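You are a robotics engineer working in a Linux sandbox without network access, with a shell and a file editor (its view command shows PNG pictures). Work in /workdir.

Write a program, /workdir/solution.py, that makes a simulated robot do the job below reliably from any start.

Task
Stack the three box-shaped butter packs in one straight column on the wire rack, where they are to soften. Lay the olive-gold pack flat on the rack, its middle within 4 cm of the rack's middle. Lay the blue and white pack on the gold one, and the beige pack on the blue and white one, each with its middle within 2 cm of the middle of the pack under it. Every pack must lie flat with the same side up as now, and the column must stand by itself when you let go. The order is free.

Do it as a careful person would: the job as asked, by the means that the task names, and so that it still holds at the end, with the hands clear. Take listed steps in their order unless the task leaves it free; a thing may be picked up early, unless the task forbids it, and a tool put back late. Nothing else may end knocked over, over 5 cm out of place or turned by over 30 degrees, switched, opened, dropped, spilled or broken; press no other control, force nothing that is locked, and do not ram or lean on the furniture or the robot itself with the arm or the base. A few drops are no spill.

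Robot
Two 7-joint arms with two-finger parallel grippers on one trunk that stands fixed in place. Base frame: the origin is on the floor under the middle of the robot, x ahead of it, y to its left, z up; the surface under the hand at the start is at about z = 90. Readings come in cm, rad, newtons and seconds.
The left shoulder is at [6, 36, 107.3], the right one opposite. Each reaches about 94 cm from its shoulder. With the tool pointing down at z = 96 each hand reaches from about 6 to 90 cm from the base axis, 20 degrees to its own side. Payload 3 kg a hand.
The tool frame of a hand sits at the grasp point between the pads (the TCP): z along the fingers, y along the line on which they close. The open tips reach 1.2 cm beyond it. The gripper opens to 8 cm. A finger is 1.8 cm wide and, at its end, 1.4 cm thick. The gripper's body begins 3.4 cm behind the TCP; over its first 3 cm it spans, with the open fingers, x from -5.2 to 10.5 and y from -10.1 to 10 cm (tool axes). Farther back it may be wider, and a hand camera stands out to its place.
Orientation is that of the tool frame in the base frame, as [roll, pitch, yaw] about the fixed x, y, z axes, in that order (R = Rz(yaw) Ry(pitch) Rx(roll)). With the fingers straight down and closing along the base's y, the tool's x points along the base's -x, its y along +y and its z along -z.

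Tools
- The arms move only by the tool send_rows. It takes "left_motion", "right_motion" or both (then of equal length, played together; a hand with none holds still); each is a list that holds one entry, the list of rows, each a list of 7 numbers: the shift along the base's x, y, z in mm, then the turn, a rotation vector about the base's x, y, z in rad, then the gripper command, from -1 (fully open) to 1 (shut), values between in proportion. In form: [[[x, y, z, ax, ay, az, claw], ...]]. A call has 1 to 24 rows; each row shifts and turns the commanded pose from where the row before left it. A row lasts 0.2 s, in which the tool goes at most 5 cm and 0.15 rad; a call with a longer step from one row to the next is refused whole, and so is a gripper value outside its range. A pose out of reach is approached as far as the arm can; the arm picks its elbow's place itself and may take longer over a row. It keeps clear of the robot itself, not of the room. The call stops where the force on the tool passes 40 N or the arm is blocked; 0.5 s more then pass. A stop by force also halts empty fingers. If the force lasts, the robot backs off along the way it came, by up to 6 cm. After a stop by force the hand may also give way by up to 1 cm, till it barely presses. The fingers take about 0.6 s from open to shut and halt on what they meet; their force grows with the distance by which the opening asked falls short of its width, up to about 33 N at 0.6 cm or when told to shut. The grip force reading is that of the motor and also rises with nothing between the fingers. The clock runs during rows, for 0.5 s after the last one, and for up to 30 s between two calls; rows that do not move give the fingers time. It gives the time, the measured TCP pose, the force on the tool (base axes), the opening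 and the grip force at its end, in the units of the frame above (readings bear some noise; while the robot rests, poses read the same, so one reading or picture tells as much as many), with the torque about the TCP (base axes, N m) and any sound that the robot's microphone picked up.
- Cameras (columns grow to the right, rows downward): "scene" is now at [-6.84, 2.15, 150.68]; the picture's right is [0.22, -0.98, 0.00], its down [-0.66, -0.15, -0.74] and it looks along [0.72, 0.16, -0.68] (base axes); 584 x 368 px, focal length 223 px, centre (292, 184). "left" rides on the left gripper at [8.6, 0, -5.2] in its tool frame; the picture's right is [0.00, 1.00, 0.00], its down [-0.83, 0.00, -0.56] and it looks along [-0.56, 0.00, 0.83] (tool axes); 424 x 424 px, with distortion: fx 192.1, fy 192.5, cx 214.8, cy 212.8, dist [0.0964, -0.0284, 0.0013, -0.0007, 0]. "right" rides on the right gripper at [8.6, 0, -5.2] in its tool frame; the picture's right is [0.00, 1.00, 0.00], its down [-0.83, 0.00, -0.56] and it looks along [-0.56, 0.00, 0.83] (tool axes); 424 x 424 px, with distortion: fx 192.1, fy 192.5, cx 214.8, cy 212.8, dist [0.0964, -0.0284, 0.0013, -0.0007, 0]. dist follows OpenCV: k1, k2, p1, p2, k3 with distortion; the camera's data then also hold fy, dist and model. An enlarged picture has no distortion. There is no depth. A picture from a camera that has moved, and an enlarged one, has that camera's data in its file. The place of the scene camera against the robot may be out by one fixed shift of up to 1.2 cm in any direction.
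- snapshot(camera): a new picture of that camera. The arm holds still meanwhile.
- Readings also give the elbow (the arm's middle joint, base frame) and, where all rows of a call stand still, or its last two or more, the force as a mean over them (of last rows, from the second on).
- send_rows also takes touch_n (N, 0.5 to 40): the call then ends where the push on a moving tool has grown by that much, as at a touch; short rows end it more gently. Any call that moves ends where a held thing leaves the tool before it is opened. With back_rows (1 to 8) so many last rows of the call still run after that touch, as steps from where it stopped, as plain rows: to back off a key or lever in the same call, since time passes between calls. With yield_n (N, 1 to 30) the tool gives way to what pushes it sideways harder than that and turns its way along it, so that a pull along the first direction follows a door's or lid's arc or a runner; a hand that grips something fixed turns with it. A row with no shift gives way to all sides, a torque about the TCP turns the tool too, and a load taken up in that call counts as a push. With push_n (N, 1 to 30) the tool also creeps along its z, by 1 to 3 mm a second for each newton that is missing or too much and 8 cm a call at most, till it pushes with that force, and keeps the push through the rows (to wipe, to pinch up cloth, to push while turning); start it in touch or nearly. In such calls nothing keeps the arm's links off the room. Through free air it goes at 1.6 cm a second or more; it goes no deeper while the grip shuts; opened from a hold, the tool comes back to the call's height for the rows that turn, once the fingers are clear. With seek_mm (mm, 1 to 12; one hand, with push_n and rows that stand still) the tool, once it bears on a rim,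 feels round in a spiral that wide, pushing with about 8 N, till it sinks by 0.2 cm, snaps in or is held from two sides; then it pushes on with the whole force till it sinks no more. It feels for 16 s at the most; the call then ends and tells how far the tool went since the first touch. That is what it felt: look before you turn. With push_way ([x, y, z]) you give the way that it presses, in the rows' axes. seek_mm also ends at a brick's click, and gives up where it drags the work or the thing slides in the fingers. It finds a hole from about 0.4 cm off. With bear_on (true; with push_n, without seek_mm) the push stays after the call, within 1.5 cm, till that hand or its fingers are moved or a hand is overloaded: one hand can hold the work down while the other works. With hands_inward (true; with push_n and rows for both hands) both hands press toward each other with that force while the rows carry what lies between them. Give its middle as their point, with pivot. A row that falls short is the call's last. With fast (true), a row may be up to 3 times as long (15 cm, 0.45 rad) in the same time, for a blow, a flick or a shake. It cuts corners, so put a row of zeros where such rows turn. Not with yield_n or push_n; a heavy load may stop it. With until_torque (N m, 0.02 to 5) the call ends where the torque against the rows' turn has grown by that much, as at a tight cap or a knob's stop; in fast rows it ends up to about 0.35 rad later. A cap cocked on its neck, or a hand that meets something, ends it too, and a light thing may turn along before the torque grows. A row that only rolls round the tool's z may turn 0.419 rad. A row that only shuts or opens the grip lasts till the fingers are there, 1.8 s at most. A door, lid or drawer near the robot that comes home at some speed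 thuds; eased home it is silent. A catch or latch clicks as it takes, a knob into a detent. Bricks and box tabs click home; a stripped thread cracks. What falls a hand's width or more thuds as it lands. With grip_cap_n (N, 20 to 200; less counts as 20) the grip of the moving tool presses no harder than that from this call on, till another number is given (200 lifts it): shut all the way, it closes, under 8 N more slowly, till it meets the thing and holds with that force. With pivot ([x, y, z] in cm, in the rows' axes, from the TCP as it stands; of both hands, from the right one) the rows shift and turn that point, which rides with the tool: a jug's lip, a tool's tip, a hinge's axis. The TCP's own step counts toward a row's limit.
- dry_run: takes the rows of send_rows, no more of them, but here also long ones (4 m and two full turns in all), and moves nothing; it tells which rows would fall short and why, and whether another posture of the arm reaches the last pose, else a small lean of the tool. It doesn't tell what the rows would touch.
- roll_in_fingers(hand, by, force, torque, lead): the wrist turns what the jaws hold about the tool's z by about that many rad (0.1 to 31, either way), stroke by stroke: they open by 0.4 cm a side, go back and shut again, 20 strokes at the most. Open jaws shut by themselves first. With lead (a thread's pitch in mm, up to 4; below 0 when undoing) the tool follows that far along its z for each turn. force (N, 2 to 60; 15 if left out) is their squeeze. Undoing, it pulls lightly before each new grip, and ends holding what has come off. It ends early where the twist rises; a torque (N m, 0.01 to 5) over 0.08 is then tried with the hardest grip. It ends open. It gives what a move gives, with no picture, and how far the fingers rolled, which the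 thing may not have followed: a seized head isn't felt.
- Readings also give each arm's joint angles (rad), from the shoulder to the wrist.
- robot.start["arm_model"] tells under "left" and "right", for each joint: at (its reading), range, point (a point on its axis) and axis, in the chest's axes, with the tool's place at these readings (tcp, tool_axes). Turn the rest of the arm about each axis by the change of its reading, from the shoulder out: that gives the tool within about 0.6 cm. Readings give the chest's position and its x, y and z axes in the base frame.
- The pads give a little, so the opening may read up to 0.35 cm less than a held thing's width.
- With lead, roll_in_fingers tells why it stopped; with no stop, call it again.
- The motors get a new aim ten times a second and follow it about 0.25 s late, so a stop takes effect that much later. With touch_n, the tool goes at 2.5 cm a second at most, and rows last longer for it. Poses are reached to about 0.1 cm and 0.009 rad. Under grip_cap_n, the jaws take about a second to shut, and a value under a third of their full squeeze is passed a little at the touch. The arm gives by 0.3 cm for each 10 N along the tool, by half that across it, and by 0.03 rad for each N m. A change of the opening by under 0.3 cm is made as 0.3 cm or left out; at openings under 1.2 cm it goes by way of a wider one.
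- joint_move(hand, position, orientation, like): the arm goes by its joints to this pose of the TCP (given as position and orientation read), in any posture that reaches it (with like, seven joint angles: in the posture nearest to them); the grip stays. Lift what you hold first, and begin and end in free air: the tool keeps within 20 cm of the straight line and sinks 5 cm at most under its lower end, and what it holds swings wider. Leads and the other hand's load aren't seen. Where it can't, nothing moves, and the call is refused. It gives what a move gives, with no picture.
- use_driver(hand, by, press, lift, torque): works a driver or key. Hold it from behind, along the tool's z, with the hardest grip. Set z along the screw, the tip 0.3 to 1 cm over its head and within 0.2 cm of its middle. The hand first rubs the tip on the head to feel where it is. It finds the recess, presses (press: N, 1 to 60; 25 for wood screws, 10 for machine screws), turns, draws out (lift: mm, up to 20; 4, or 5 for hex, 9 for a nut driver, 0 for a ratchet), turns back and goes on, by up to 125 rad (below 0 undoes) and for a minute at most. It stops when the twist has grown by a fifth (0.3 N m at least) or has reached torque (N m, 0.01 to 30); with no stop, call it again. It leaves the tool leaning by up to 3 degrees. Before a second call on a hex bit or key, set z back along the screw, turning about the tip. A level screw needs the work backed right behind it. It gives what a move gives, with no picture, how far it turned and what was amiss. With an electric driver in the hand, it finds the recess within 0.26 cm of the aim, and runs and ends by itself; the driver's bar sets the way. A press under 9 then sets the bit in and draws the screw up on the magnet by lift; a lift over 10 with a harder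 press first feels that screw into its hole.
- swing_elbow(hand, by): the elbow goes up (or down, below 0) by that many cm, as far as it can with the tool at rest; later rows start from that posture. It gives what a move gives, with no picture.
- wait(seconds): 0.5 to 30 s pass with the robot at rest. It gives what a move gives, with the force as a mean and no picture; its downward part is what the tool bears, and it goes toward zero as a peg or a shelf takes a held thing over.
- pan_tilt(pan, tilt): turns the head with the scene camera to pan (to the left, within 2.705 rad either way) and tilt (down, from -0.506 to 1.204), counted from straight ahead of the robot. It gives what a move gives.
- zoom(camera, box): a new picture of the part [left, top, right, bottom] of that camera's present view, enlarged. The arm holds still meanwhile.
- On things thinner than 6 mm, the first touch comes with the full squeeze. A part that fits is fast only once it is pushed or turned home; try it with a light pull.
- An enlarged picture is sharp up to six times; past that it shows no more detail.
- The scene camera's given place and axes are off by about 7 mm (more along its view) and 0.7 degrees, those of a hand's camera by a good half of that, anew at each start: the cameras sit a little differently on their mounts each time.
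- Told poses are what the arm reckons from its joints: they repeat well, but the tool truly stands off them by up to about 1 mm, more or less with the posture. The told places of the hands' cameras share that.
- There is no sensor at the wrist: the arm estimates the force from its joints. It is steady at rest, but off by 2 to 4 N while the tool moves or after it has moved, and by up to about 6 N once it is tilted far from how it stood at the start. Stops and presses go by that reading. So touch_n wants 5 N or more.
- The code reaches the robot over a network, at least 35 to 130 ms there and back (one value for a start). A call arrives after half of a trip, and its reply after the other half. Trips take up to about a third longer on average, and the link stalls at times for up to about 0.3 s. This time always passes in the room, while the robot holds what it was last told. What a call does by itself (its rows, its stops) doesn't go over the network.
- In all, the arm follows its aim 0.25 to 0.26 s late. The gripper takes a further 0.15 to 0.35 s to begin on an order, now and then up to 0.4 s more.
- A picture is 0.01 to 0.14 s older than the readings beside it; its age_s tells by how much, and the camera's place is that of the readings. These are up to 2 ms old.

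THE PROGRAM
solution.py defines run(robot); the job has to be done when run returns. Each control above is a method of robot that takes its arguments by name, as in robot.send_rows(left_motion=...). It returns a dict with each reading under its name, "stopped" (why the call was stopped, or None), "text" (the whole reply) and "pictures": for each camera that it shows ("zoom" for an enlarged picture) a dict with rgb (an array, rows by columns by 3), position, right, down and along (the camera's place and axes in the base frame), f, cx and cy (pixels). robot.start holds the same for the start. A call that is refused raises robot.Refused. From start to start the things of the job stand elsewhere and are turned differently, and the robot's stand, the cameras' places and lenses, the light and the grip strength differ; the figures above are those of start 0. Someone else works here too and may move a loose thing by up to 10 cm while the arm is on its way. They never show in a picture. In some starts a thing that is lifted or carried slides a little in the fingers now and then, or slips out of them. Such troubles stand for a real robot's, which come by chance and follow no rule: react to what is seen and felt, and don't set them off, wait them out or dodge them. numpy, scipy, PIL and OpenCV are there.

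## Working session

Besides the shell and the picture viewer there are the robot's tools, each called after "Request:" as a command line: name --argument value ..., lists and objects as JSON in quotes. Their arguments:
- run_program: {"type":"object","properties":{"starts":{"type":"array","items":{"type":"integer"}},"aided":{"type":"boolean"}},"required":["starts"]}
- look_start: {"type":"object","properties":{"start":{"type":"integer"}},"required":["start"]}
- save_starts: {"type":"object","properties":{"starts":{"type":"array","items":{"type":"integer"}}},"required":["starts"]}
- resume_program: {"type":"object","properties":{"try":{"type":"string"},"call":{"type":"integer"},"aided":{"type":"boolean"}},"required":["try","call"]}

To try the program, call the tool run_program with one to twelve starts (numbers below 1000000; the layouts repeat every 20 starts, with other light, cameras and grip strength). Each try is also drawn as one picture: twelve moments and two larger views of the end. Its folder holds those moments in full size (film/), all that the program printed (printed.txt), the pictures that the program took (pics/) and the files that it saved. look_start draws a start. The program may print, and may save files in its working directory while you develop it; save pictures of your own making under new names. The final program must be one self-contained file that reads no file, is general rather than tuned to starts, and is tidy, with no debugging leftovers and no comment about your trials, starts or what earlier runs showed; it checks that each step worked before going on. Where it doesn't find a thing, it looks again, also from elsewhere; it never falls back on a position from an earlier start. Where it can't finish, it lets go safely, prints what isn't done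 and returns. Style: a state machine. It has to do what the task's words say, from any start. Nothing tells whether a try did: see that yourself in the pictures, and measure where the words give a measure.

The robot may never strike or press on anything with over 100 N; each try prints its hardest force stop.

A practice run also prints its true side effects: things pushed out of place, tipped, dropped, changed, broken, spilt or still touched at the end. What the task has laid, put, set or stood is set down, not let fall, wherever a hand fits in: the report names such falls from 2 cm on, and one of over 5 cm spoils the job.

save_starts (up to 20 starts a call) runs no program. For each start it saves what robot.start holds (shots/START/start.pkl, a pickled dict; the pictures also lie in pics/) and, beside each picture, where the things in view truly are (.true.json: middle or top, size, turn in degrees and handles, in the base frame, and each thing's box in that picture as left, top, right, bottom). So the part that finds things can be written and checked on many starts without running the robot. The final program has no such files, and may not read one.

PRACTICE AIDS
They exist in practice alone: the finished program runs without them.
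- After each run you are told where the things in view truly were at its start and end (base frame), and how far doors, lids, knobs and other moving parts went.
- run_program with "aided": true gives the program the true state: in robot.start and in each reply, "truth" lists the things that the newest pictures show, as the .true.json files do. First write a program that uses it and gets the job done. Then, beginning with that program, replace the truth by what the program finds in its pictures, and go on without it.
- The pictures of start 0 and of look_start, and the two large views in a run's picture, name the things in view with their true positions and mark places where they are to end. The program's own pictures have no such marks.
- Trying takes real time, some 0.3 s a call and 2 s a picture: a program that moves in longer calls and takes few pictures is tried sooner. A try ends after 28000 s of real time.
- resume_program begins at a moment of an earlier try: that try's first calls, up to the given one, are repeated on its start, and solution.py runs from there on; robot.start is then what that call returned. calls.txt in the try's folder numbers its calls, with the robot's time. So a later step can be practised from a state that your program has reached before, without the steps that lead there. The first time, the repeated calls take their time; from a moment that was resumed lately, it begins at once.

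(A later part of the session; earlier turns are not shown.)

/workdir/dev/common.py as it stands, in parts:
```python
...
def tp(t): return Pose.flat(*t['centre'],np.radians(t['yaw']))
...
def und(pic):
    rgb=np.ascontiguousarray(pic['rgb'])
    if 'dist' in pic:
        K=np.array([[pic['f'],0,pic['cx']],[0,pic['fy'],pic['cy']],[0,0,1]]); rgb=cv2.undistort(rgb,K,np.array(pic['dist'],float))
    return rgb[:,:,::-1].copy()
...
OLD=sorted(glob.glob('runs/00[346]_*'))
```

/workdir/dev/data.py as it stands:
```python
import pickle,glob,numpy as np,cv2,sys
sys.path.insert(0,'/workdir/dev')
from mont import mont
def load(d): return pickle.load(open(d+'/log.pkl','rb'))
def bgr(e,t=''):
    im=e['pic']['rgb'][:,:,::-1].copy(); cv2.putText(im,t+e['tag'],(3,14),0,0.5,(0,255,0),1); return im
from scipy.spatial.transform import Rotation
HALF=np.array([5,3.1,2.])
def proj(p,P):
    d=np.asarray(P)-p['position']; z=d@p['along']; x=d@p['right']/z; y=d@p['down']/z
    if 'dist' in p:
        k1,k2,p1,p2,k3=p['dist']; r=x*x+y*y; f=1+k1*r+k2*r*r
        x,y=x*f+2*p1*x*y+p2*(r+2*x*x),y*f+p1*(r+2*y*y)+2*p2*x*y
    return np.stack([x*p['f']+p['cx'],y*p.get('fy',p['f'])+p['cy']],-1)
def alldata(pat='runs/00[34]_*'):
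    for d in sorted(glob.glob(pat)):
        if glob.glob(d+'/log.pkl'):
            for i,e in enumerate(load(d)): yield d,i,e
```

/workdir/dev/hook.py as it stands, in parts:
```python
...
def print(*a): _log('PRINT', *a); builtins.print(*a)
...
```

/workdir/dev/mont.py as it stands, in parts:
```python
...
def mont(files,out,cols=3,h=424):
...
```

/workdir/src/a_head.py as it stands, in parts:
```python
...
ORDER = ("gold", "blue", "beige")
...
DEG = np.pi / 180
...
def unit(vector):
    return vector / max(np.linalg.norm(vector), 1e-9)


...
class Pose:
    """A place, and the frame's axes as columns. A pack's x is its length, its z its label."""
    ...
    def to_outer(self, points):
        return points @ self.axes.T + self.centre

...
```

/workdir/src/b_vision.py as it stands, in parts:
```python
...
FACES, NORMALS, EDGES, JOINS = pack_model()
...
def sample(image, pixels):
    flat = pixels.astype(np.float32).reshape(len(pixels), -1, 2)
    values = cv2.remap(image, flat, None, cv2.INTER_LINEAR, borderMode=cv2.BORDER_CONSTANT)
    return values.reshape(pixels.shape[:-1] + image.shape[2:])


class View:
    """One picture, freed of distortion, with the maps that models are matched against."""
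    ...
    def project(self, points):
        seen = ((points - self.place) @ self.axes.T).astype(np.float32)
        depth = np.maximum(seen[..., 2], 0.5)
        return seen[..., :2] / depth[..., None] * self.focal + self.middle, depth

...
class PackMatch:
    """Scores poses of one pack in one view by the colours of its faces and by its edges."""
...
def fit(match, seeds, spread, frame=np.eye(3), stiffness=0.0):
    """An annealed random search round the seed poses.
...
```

Request:
run_program --starts '[7,11,14,18,2,6]'

```text
start 7: the program ran to its end; ended at 92 s after 48 calls; force stops 0; side effects: none; picture: runs/008_start7/film.png
truly, at the start (base frame, cm): butter pack middle [56.0, -5.0, 92.0], turned -90.0 degrees; cooling rack top [69.6, 15.6, 91.8], turned 176.0 degrees; butter pack middle [69.0, -5.0, 92.0], turned -90.0 degrees; butter pack middle [82.0, -5.0, 92.0], turned -90.0 degrees; cooling rack middle [69.6, 15.6, 90.9], turned 176.0 degrees; clear cake box middle [60.2, 46.2, 91.8], turned -60.0 degrees; cake box lid middle [74.1, 54.2, 94.3], turned to 162.0 degrees (shut 0.0, open 162.0); pumpkin cake middle [87.3, 50.3, 92.5]
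truly, at the end (base frame, cm): butter pack middle [68.9, 15.6, 93.8], turned -91.0 degrees; cooling rack top [69.6, 15.6, 91.8], turned 176.0 degrees; butter pack middle [68.9, 15.7, 97.8], turned -91.0 degrees; butter pack middle [68.8, 15.6, 101.8], turned -89.0 degrees; clear cake box middle [60.2, 46.2, 91.8], turned -60.0 degrees; cake box lid middle [74.1, 54.2, 94.3], turned to 162.0 degrees (shut 0.0, open 162.0); cooling rack middle [69.6, 15.6, 90.9], turned 176.0 degrees
truly, parts that move: cake box lid turns from 0 (shut) to 162 (open) degrees: 162 at the start, 162 to 162 on the way, 162 at the end
The gold pack is set down at x = 68.9, y = 15.8.
The blue pack is set down at x = 68.9, y = 15.9.
The beige pack is set down at x = 68.7, y = 15.8.
The column stands on the rack.

start 11: the program ran to its end; ended at 109 s after 58 calls; force stops 0; side effects: none; picture: runs/008_start11/film.png
truly, at the start (base frame, cm): butter pack middle [51.0, -5.0, 92.0], turned -90.0 degrees; cooling rack top [62.6, 17.9, 91.8], turned 5.0 degrees; butter pack middle [64.0, -5.0, 92.0], turned -90.0 degrees; butter pack middle [77.0, -5.0, 92.0], turned -90.0 degrees; cooling rack middle [62.6, 17.9, 90.9], turned 5.0 degrees; clear cake box middle [55.2, 46.2, 91.8], turned -60.0 degrees
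truly, at the end (base frame, cm): butter pack middle [63.5, 18.7, 93.8], turned -101.0 degrees; cooling rack top [62.6, 17.9, 91.8], turned 5.0 degrees; butter pack middle [63.4, 18.8, 97.8], turned -101.0 degrees; butter pack middle [63.3, 18.7, 101.8], turned -98.0 degrees; clear cake box middle [55.2, 46.2, 91.8], turned -60.0 degrees; cooling rack middle [62.6, 17.9, 90.9], turned 5.0 degrees; cake box lid middle [69.0, 54.2, 94.3], turned to 162.0 degrees (shut 0.0, open 162.0); pumpkin cake middle [82.3, 50.3, 92.5]
truly, parts that move: cake box lid turns from 0 (shut) to 162 (open) degrees: 162 at the start, 162 to 162 on the way, 162 at the end
The gold pack is set down at x = 63.4, y = 17.8.
The blue pack is set down at x = 63.2, y = 18.0.
The beige pack is set down at x = 63.4, y = 19.5.
The column stands on the rack.

start 14: the program ran to its end; ended at 99 s after 50 calls; force stops 0; side effects: none; picture: runs/008_start14/film.png
truly, at the start (base frame, cm): butter pack middle [51.0, -5.0, 92.0], turned -90.0 degrees; cooling rack top [63.0, 17.6, 91.8], turned 6.0 degrees; butter pack middle [64.0, -5.0, 92.0], turned -90.0 degrees; butter pack middle [77.0, -5.0, 92.0], turned -90.0 degrees; cooling rack middle [63.0, 17.6, 90.9], turned 6.0 degrees; clear cake box middle [55.2, 46.2, 91.8], turned -60.0 degrees; cake box lid middle [69.1, 54.2, 94.3], turned to 162.0 degrees (shut 0.0, open 162.0); pumpkin cake middle [82.3, 50.3, 92.5]
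truly, at the end (base frame, cm): butter pack middle [62.0, 17.2, 93.8], turned -90.0 degrees; butter pack middle [62.1, 17.2, 97.8], turned -88.0 degrees; butter pack middle [62.2, 16.9, 101.8], turned -89.0 degrees; clear cake box middle [55.2, 46.2, 91.8], turned -60.0 degrees; cooling rack middle [63.0, 17.6, 90.9], turned 6.0 degrees; cake box lid middle [69.1, 54.2, 94.3], turned to 162.0 degrees (shut 0.0, open 162.0); pumpkin cake middle [82.3, 50.3, 92.5]
truly, parts that move: cake box lid turns from 0 (shut) to 162 (open) degrees: 162 at the start, 162 to 162 on the way, 162 at the end
The gold pack is set down at x = 62.0, y = 17.1.
The blue pack is set down at x = 62.1, y = 17.3.
The beige pack is set down at x = 62.3, y = 16.7.
The column stands on the rack.

start 18: the program ran to its end; ended at 242 s after 111 calls; force stops 0; side effects: none; picture: runs/008_start18/film.png
truly, at the start (base frame, cm): butter pack middle [56.0, -5.0, 92.0], turned -90.0 degrees; cooling rack top [62.2, 21.5, 91.8], turned 178.0 degrees; butter pack middle [69.0, -5.0, 92.0], turned -90.0 degrees; butter pack middle [82.0, -5.0, 92.0], turned -90.0 degrees; cooling rack middle [62.2, 21.5, 90.9], turned 178.0 degrees; clear cake box middle [60.2, 46.2, 91.8], turned -60.0 degrees
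truly, at the end (base frame, cm): butter pack middle [61.6, 21.4, 93.8], turned -90.0 degrees; cooling rack top [62.2, 21.7, 91.8], turned 178.0 degrees; butter pack middle [61.5, 21.5, 97.8], turned -91.0 degrees; butter pack middle [61.5, 21.6, 101.8], turned -91.0 degrees; clear cake box middle [60.2, 46.2, 91.8], turned -60.0 degrees; cooling rack middle [62.2, 21.7, 90.9], turned 178.0 degrees; cake box lid middle [74.0, 54.2, 94.3], turned to 162.0 degrees (shut 0.0, open 162.0)
truly, parts that move: cake box lid turns from 0 (shut) to 162 (open) degrees: 162 at the start, 162 to 162 on the way, 162 at the end
The gold pack is set down at x = 61.6, y = 21.1.
carry: stopped in row 11 (left hand): the held thing left the tool; the commanded pose is now the measured one
The blue pack is set down at x = 61.5, y = 21.3.
carry: stopped in row 11 (right hand): the held thing left the tool; the commanded pose is now the measured one
The beige pack is set down at x = 61.4, y = 21.4.
The beige pack is set down at x = 57.0, y = 0.0.
carry: stopped in row 4 (left hand): the held thing left the tool; the commanded pose is now the measured one
The beige pack is set down at x = 61.5, y = 21.4.
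Not done, still to be stacked: blue, beige.

start 2: the program ran to its end; ended at 151 s after 78 calls; force stops 0; side effects: none; picture: runs/008_start2/film.png
truly, at the start (base frame, cm): butter pack middle [51.0, -5.0, 92.0], turned -90.0 degrees; cooling rack top [71.1, 18.9, 91.8], turned -176.0 degrees; butter pack middle [64.0, -5.0, 92.0], turned -90.0 degrees; butter pack middle [77.0, -5.0, 92.0], turned -90.0 degrees; cooling rack middle [71.1, 18.9, 90.9], turned -176.0 degrees; clear cake box middle [55.2, 46.2, 91.8], turned -60.0 degrees; cake box lid middle [69.0, 54.2, 94.3], turned to 162.0 degrees (shut 0.0, open 162.0); pumpkin cake middle [82.3, 50.3, 92.5]; paper square middle [83.2, 52.1, 90.1], its own corners [[78.4, 60.8, 90.0], [74.0, 48.9, 90.0], [88.7, 42.8, 90.0], [89.0, 56.8, 90.5]], 100% lying open
truly, at the end (base frame, cm): butter pack middle [70.3, 18.2, 93.8], turned -80.0 degrees; cooling rack top [71.1, 18.9, 91.8], turned -176.0 degrees; butter pack middle [70.2, 18.3, 97.8], turned -80.0 degrees; butter pack middle [70.1, 18.4, 101.8], turned -80.0 degrees; clear cake box middle [55.2, 46.2, 91.8], turned -60.0 degrees; cake box lid middle [69.0, 54.2, 94.3], turned to 162.0 degrees (shut 0.0, open 162.0); cooling rack middle [71.1, 18.9, 90.9], turned -176.0 degrees; pumpkin cake middle [82.3, 50.3, 92.5]
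truly, parts that move: cake box lid turns from 0 (shut) to 162 (open) degrees: 162 at the start, 162 to 162 on the way, 162 at the end
carry: stopped in row 7 (left hand): the held thing left the tool; the commanded pose is now the measured one
The gold pack is set down at x = 70.2, y = 18.8.
carry: stopped in row 5 (left hand): the held thing left the tool; the commanded pose is now the measured one
carry: stopped in row 5 (left hand): the held thing left the tool; the commanded pose is now the measured one
The blue pack is set down at x = 70.1, y = 18.7.
The beige pack is set down at x = 70.1, y = 19.0.
The column stands on the rack.

start 6: the program ran to its end; ended at 152 s after 78 calls; force stops 0; side effects: none; picture: runs/008_start6/film.png
truly, at the start (base frame, cm): butter pack middle [51.0, -5.0, 92.0], turned -90.0 degrees; cooling rack top [66.0, 16.8, 91.8], turned 3.0 degrees; butter pack middle [64.0, -5.0, 92.0], turned -90.0 degrees; butter pack middle [77.0, -5.0, 92.0], turned -90.0 degrees; cooling rack middle [66.0, 16.8, 90.9], turned 3.0 degrees; clear cake box middle [55.2, 46.2, 91.8], turned -60.0 degrees; cake box lid middle [69.1, 54.2, 94.3], turned to 162.0 degrees (shut 0.0, open 162.0); pumpkin cake middle [82.3, 50.3, 92.5]; paper square middle [83.3, 52.0, 90.1], its own corners [[78.4, 60.8, 90.0], [74.0, 48.9, 90.0], [88.7, 42.8, 90.0], [89.0, 56.7, 90.5]], 100% lying open
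truly, at the end (base frame, cm): butter pack middle [65.7, 17.0, 93.8], turned -91.0 degrees; cooling rack top [66.0, 16.8, 91.8], turned 3.0 degrees; butter pack middle [65.9, 17.0, 97.8], turned -92.0 degrees; butter pack middle [65.9, 17.0, 101.8], turned -92.0 degrees; clear cake box middle [55.2, 46.2, 91.8], turned -60.0 degrees; cake box lid middle [69.1, 54.2, 94.3], turned to 162.0 degrees (shut 0.0, open 162.0); cooling rack middle [66.0, 16.8, 90.9], turned 3.0 degrees; pumpkin cake middle [82.3, 50.3, 92.5]
truly, parts that move: cake box lid turns from 0 (shut) to 162 (open) degrees: 162 at the start, 162 to 162 on the way, 162 at the end
The gold pack is set down at x = 65.7, y = 16.6.
carry: stopped in row 4 (left hand): the held thing left the tool; the commanded pose is now the measured one
grasp: the blue pack is not squarely between the fingers
carry: stopped in row 5 (left hand): the held thing left the tool; the commanded pose is now the measured one
The blue pack is set down at x = 65.9, y = 17.2.
The beige pack is set down at x = 65.9, y = 17.1.
The column stands on the rack.
```

```bash
cd /workdir; cut -c1-200 runs/008_start18/log.txt | grep -v "fit rack" | awk '/SURVEY/{n++} n>=6' | head -120
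```

```text
 107.9 SURVEY
   pic 18
     fit blue n1 (60.5,21.6,97.8 y-90 t0) s0.79 q0.84 v0.90
     fit gold n1 (61.1,21.5,93.8 y-91 t0) s0.57 q0.82 v0.43
     fit beige n1 (76.1,2.3,92.0 y91 t0) s0.86 q0.87 v1.00
     fit beige n1 (73.5,2.3,93.8 y92 t0) s0.83 q0.85 v1.00
     fit beige n2 (76.3,2.3,91.8 y91 t1) s0.86 q0.87 v1.00
    {'gold': '(61.1,21.5,93.8 y-91 t0)', 'blue': '(60.5,21.6,97.8 y-90 t0)', 'beige': '(76.1,2.3,92.0 y91 t0)'} rack (61.6,21.6,90.9 y-1 t0) turn [ 0.2 -1.3  0.4] missing set()
 111.9 PLAN
    beige left [76.1,2.3,92.6 h-89 l10] -> [60.5,21.6,102.4 h-90 l10] onto blue slides False cost 1.28
 111.9 APPROACH
   pic 19
     fit beige n1 (76.0,1.9,92.0 y91 t0) s0.83 q0.86 v1.00
    {'gold': '(61.1,21.5,93.8 y-91 t0)', 'blue': '(60.5,21.6,97.8 y-90 t0)', 'beige': '(76.0,1.9,92.0 y91 t0)'} rack (61.6,21.6,90.9 y-1 t0) turn [ 0.2 -1.3  0.4] missing set()
 117.1 GRASP
    send [76.0,1.9,92.6 h-89 l10] {'touch_n': 8} None F [0.0, -3.5, 0.2] op 8.0
   pic 20
     fit beige n1 (76.0,1.9,92.0 y90 t0) s0.72 q0.82 v0.81
    held [ 0.11 -0.    0.61] 10.3 cam [ 0.44  0.   -0.65] goal (60.5,21.6,101.8 y-90 t0)
 123.6 CARRY
 128.2 ALIGN
   pic 21
     fit beige n1 (60.5,21.5,105.0 y-90 t0) s0.72 q0.83 v0.70
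     fit blue n1 (61.3,21.4,97.8 y-91 t0) s0.62 q0.89 v0.60
    held [-0.02 -0.    0.7 ] 10.3 cam [ 0.44  0.   -0.65] goal (61.4,21.4,101.8 y-91 t0)
 128.2 SET_DOWN
    send [61.4,21.5,102.4 h-91 l10] {'touch_n': 6} stopped in row 8 (left hand): the force on the tool changed by as much as was asked; the commanded pose now li F [1.0, 1.0, -1.8] op 6.19
PRINT The beige pack is set down at x = 61.4, y = 21.4.
 134.7 SURVEY
   pic 22
     fit beige n1 (60.9,21.7,101.8 y-79 t0) s0.57 q0.61 v0.95
     fit beige n1 (73.0,24.8,93.8 y-88 t0) s0.56 q0.73 v0.46
     fit beige n1 (66.4,23.5,97.8 y-88 t0) s0.58 q0.81 v0.47
     fit beige n2 (61.7,22.6,101.6 y-79 t59) s0.77 q0.82 v0.88
     fit blue n1 (61.0,21.6,97.8 y-90 t0) s0.58 q0.71 v0.60
     fit gold n1 (60.6,21.6,93.8 y-91 t0) s0.54 q0.59 v0.85
     fit blue n1 (61.3,21.7,97.8 y-89 t0) s0.61 q0.76 v0.67
     fit blue n20 (63.4,20.3,97.8 y7 t0) s0.54 q0.71 v0.71
     fit blue n20 (62.7,25.6,97.8 y24 t0) s0.53 q0.71 v0.48
     fit blue n20 (109.4,20.2,97.8 y96 t0) s0.56 q0.61 v0.44
     fit blue n20 (109.1,24.9,97.8 y80 t0) s0.56 q0.65 v0.54
     fit blue n20 (69.9,22.1,92.0 y6 t0) s0.54 q0.71 v0.71
     fit blue n20 (69.9,22.1,92.0 y6 t0) s0.54 q0.71 v0.71
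     fit blue n7 (74.1,30.3,92.0 y16 t0) s0.48 q0.67 v0.38
     fit blue n20 (90.5,53.0,92.0 y108 t0) s0.43 q0.45 v1.00
     fit blue n1 (63.9,21.3,97.6 y-146 t59) s0.49 q0.57 v0.48
     fit blue n1 (55.1,22.2,105.6 y-159 t59) s0.40 q0.43 v1.00
     fit blue n1 (67.8,21.5,93.8 y6 t0) s0.55 q0.72 v0.68
     fit blue n1 (63.3,20.2,97.8 y9 t0) s0.54 q0.71 v0.77
     fit blue n1 (67.8,21.5,93.8 y6 t0) s0.55 q0.72 v0.67
     fit blue n1 (63.3,20.2,97.8 y9 t0) s0.54 q0.71 v0.77
     fit blue n1 (67.7,27.6,93.8 y25 t0) s0.53 q0.71 v0.43
     fit gold n1 (60.5,21.6,93.8 y-90 t0) s0.58 q0.66 v0.73
     fit gold n20 (62.6,22.1,92.0 y90 t0) s0.60 q0.69 v0.70
     fit gold n20 (72.0,28.4,92.0 y108 t0) s0.46 q0.30 v0.23
     fit gold n20 (84.4,49.0,92.0 y26 t0) s0.44 q0.46 v1.00
     fit gold n20 (74.4,56.7,92.0 y39 t0) s0.41 q0.43 v1.00
     fit gold n20 (60.6,21.6,93.8 y90 t0) s0.58 q0.66 v0.72
     fit gold n20 (73.3,24.1,93.8 y101 t0) s0.47 q0.35 v0.40
     fit gold n20 (73.4,52.8,93.8 y29 t0) s0.41 q0.43 v1.00
     fit gold n20 (84.6,48.8,93.8 y18 t0) s0.44 q0.45 v1.00
     fit gold n1 (62.1,19.9,93.8 y0 t0) s0.53 q0.60 v0.80
     fit gold n1 (63.5,26.4,101.8 y35 t0) s0.35 q0.31 v0.62
     fit gold n1 (60.3,21.6,97.6 y-87 t59) s0.49 q0.59 v0.54
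     fit gold n1 (56.0,20.2,105.6 y-73 t59) s0.47 q0.50 v1.00
     fit gold n1 (60.4,21.6,93.8 y90 t0) s0.58 q0.65 v0.72
    {'gold': '(60.6,21.6,93.8 y90 t0)', 'blue': '(62.7,25.6,97.8 y24 t0)', 'beige': '(61.7,22.6,101.6 y-79 t59)'} rack (61.9,21.6,90.9 y-2 t0) turn [ 0.2 -1.3  0.4] missing set()
    cpu 6.4
 138.6 PLAN
    beige left [61.7,22.6,101.9 h-79 l0] -> [57.0,0.0,92.3 h-90 l0] onto None slides False cost 0.69
 138.6 APPROACH
   pic 23
     fit beige n1 (63.6,24.3,101.6 y-82 t59) s0.57 q0.61 v0.96
     fit beige n1 (63.5,17.7,93.8 y-91 t0) s0.57 q0.76 v0.38
     fit beige n1 (61.6,21.4,97.8 y-70 t0) s0.54 q0.70 v0.44
     fit beige n1 (61.1,21.5,101.8 y-91 t0) s0.82 q0.88 v0.84
     fit beige n2 (62.0,22.7,100.6 y-85 t27) s0.71 q0.72 v0.97
    {'gold': '(60.6,21.6,93.8 y90 t0)', 'blue': '(62.7,25.6,97.8 y24 t0)', 'beige': '(61.1,21.5,101.8 y-91 t0)'} rack (61.9,21.6,90.9 y-2 t0) turn [ 0.2 -1.3  0.4] missing set()
 148.7 PLAN
    beige left [61.1,21.5,102.4 h-91 l10] -> [57.0,0.0,92.6 h-90 l10] onto None slides False cost 0.71
 148.7 APPROACH
   pic 24
     fit beige n1 (61.1,21.6,101.8 y-92 t0) s0.82 q0.88 v0.84
     fit beige n1 (59.9,16.3,97.8 y-87 t0) s0.57 q0.66 v0.67
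     fit beige n2 (61.2,21.6,102.0 y-91 t0) s0.83 q0.87 v0.84
    {'gold': '(60.6,21.6,93.8 y90 t0)', 'blue': '(62.7,25.6,97.8 y24 t0)', 'beige': '(61.1,21.6,101.8 y-92 t0)'} rack (61.9,21.6,90.9 y-2 t0) turn [ 0.2 -1.3  0.4] missing set()
 151.4 GRASP
    send [61.2,21.6,102.4 h-92 l10] {'touch_n': 8} None F [1.1, -1.6, -1.5] op 8.0
   pic 25
     fit beige n1 (61.3,21.3,101.7 y-91 t0) s0.71 q0.80 v0.79
    held [-0.04  0.    0.69] 10.1 cam [ 0.5   0.   -0.74] goal (57.0,-0.0,92.0 y90 t0)
 158.2 CARRY
 162.1 ALIGN
   pic 26
     fit beige n1 (56.8,0.0,95.4 y-90 t0) s0.71 q0.82 v0.70
    held [ 0.05 -0.    0.68] 10.1 cam [ 0.5   0.   -0.74] goal (57.0,-0.0,92.0 y90 t0)
 162.1 SET_DOWN
    send [57.0,0.1,93.5 h-90 l10] {'touch_n': 6} stopped in row 5 (left hand): the force on the tool changed by as much as was asked; the commanded pose now li F [1.0, -1.7, -1.2] op 6.19
PRINT The beige pack is set down at x = 57.0, y = 0.0.
 167.5 SURVEY
   pic 27
     fit blue n1 (62.4,23.6,97.8 y6 t0) s0.60 q0.63 v0.86
     fit blue n1 (65.6,26.0,93.8 y15 t0) s0.54 q0.68 v0.45
     fit blue n2 (62.2,23.8,97.0 y1 t24) s0.66 q0.70 v1.00
     fit gold n1 (60.3,21.5,93.8 y92 t0) s0.54 q0.57 v1.00
     fit beige n1 (56.7,0.3,92.0 y-90 t0) s0.88 q0.89 v1.00
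     fit blue n1 (61.3,22.0,97.8 y46 t0) s0.63 q0.67 v1.00
     fit blue n20 (60.9,21.7,97.8 y90 t0) s0.84 q0.86 v1.00
     fit blue n15 (60.8,21.7,97.8 y93 t0) s0.83 q0.85 v1.00
     fit blue n20 (109.4,20.3,97.8 y96 t0) s0.56 q0.61 v0.44
     fit blue n8 (59.2,22.1,97.8 y49 t0) s0.61 q0.66 v1.00
     fit blue n20 (68.0,23.7,92.0 y88 t0) s0.76 q0.81 v1.00
     fit blue n13 (68.0,23.7,92.0 y89 t0) s0.76 q0.81 v1.00
     fit blue n1 (67.4,25.0,92.0 y115 t0) s0.70 q0.74 v1.00
     fit blue n15 (68.0,23.6,92.0 y89 t0) s0.76 q0.80 v1.00
     fit blue n1 (52.7,0.3,96.0 y-91 t0) s0.37 q0.41 v1.00
     fit blue n1 (65.7,23.1,93.8 y89 t0) s0.82 q0.86 v1.00
     fit blue n1 (60.9,21.7,97.8 y90 t0) s0.84 q0.86 v1.00
     fit blue n1 (65.7,23.1,93.8 y89 t0) s0.82 q0.86 v1.00
     fit blue n1 (65.7,23.1,93.8 y89 t0) s0.82 q0.86 v1.00
```

```bash
cd /workdir && for d in runs/008_*; do echo $d; grep "fit rack" $d/log.txt | sed -n '1p;$p'; grep "turn \[" $d/log.txt | tail -1 | sed 's/.*turn/turn/'; done
cat > dev/t_col.py <<'E'
from common import *
def items():
    for d in OLD:
        L=load(d); e=[e for e in L if e['tag']=='survey'][-1]; yield d,e['pic'],{k:tp(e['packs'][k]) for k in ORDER}
    for d in sorted(glob.glob('runs/00[78]_*')):
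        e=[e for e in load(d) if e['tag']=='survey'][-1]; yield d,e['pic'],{k:Pose(*v) for k,v in pickle.loads(e['scene']).items()}
ims=[]
for d,pic,T in items():
    v=View(pic); P=fit(PackMatch(v,'blue'),[T['blue']],(4,4,0,0,0,0)).pose if 0 else None
    G=fit(PackMatch(v,'gold',[]),[T['gold']],(4,3,0,0,0,0)).pose
    B=fit(PackMatch(v,'beige'),[T['beige']],(4,3,0,0,0,0)); P=B.pose
    fc=np.argmax([unit(v.place-P.centre)@P.axes@n for n in NORMALS[:4]])
    px=v.project(P.to_outer(FACES[fc]))[0]; c=np.median(sample(v.colour,px[None])[0],0); rgb=np.median(sample(pic['rgb'],px[None])[0],0)
    if B.quality<.82:
        print(d,c,rgb,round(B.quality,2),round(P.yaw/DEG))
        im=und(pic); u=v.project(P.centre)[0].astype(int); im=np.pad(im,((60,60),(60,60),(0,0)))[u[1]+15:u[1]+135,u[0]:u[0]+120]; ims.append(cv2.resize(im,(300,300)))
mont(ims[:12],'dev/a.png',6,300)
E
python3 dev/t_col.py
```

```text
runs/008_start11
     fit rack n20 (67.3,18.8,91.4 y5 t0) s0.89 q0.87 v1.00
     fit rack n1 (64.7,18.2,89.8 y4 t0) s0.84 q0.92 v0.85
turn [-0.1  1.5 -0.3] missing set()
runs/008_start14
     fit rack n20 (64.6,16.1,91.7 y5 t0) s0.91 q0.89 v1.00
     fit rack n1 (63.9,18.0,89.4 y5 t0) s0.84 q0.92 v0.87
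turn [0.7 1.3 0.7] missing set()
runs/008_start18
     fit rack n20 (62.2,21.3,87.0 y-2 t0) s0.91 q0.90 v1.00
     fit rack n1 (63.5,22.1,89.5 y-2 t0) s0.87 q0.93 v0.89
turn [ 0.2 -1.3  0.4] missing set()
runs/008_start2
     fit rack n20 (72.8,17.9,88.4 y4 t0) s0.77 q0.75 v1.00
     fit rack n1 (72.7,19.4,88.9 y4 t0) s0.77 q0.82 v0.87
turn [ 0.5 -0.2  0.7] missing set()
runs/008_start6
     fit rack n20 (67.6,17.1,90.7 y3 t0) s0.83 q0.81 v1.00
     fit rack n1 (67.2,16.9,89.6 y2 t0) s0.80 q0.86 v0.86
turn [-0.1  0.7 -0.2] missing set()
runs/008_start7
     fit rack n20 (69.3,16.6,89.9 y176 t0) s0.92 q0.91 v1.00
     fit rack n1 (69.4,15.9,90.5 y-4 t0) s0.85 q0.92 v0.86
turn [-0.3 -0.3 -0.3] missing set()
runs/004_start2 [0.07 0.55] [113.   70.5  35. ] 0.81 56
runs/006_start11 [0.23 0.73] [154.5 113.   80.5] 0.78 -100
runs/006_start12 [0.15 0.65] [137.   87.   50.5] 0.81 -110
runs/006_start14 [0.21 0.73] [127.  95.  68.] 0.8 -89
runs/006_start15 [0.14 0.64] [151.  108.   63.5] 0.82 -111
runs/006_start16 [0.16 0.67] [144.5 101.5  64. ] 0.8 -100
runs/006_start18 [0.27 0.75] [118.  94.  68.] 0.73 -100
runs/006_start19 [0.19 0.71] [138.  100.   68.5] 0.81 -100
runs/007_start0 [0.21 0.73] [146.  110.5  79. ] 0.82 -88
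runs/007_start8 [0.23 0.75] [151.5 119.5  86. ] 0.76 91
runs/008_start11 [0.23 0.72] [158.  116.5  80.5] 0.79 80
runs/008_start18 [0.32 0.78] [109.   92.   70.5] 0.58 -91
runs/008_start2 [0.17 0.69] [118.  80.  53.] 0.8 -80
runs/008_start6 [0.2  0.71] [128.   93.5  66. ] 0.76 88
runs/008_start7 [0.23 0.74] [134. 102.  74.] 0.75 88
```

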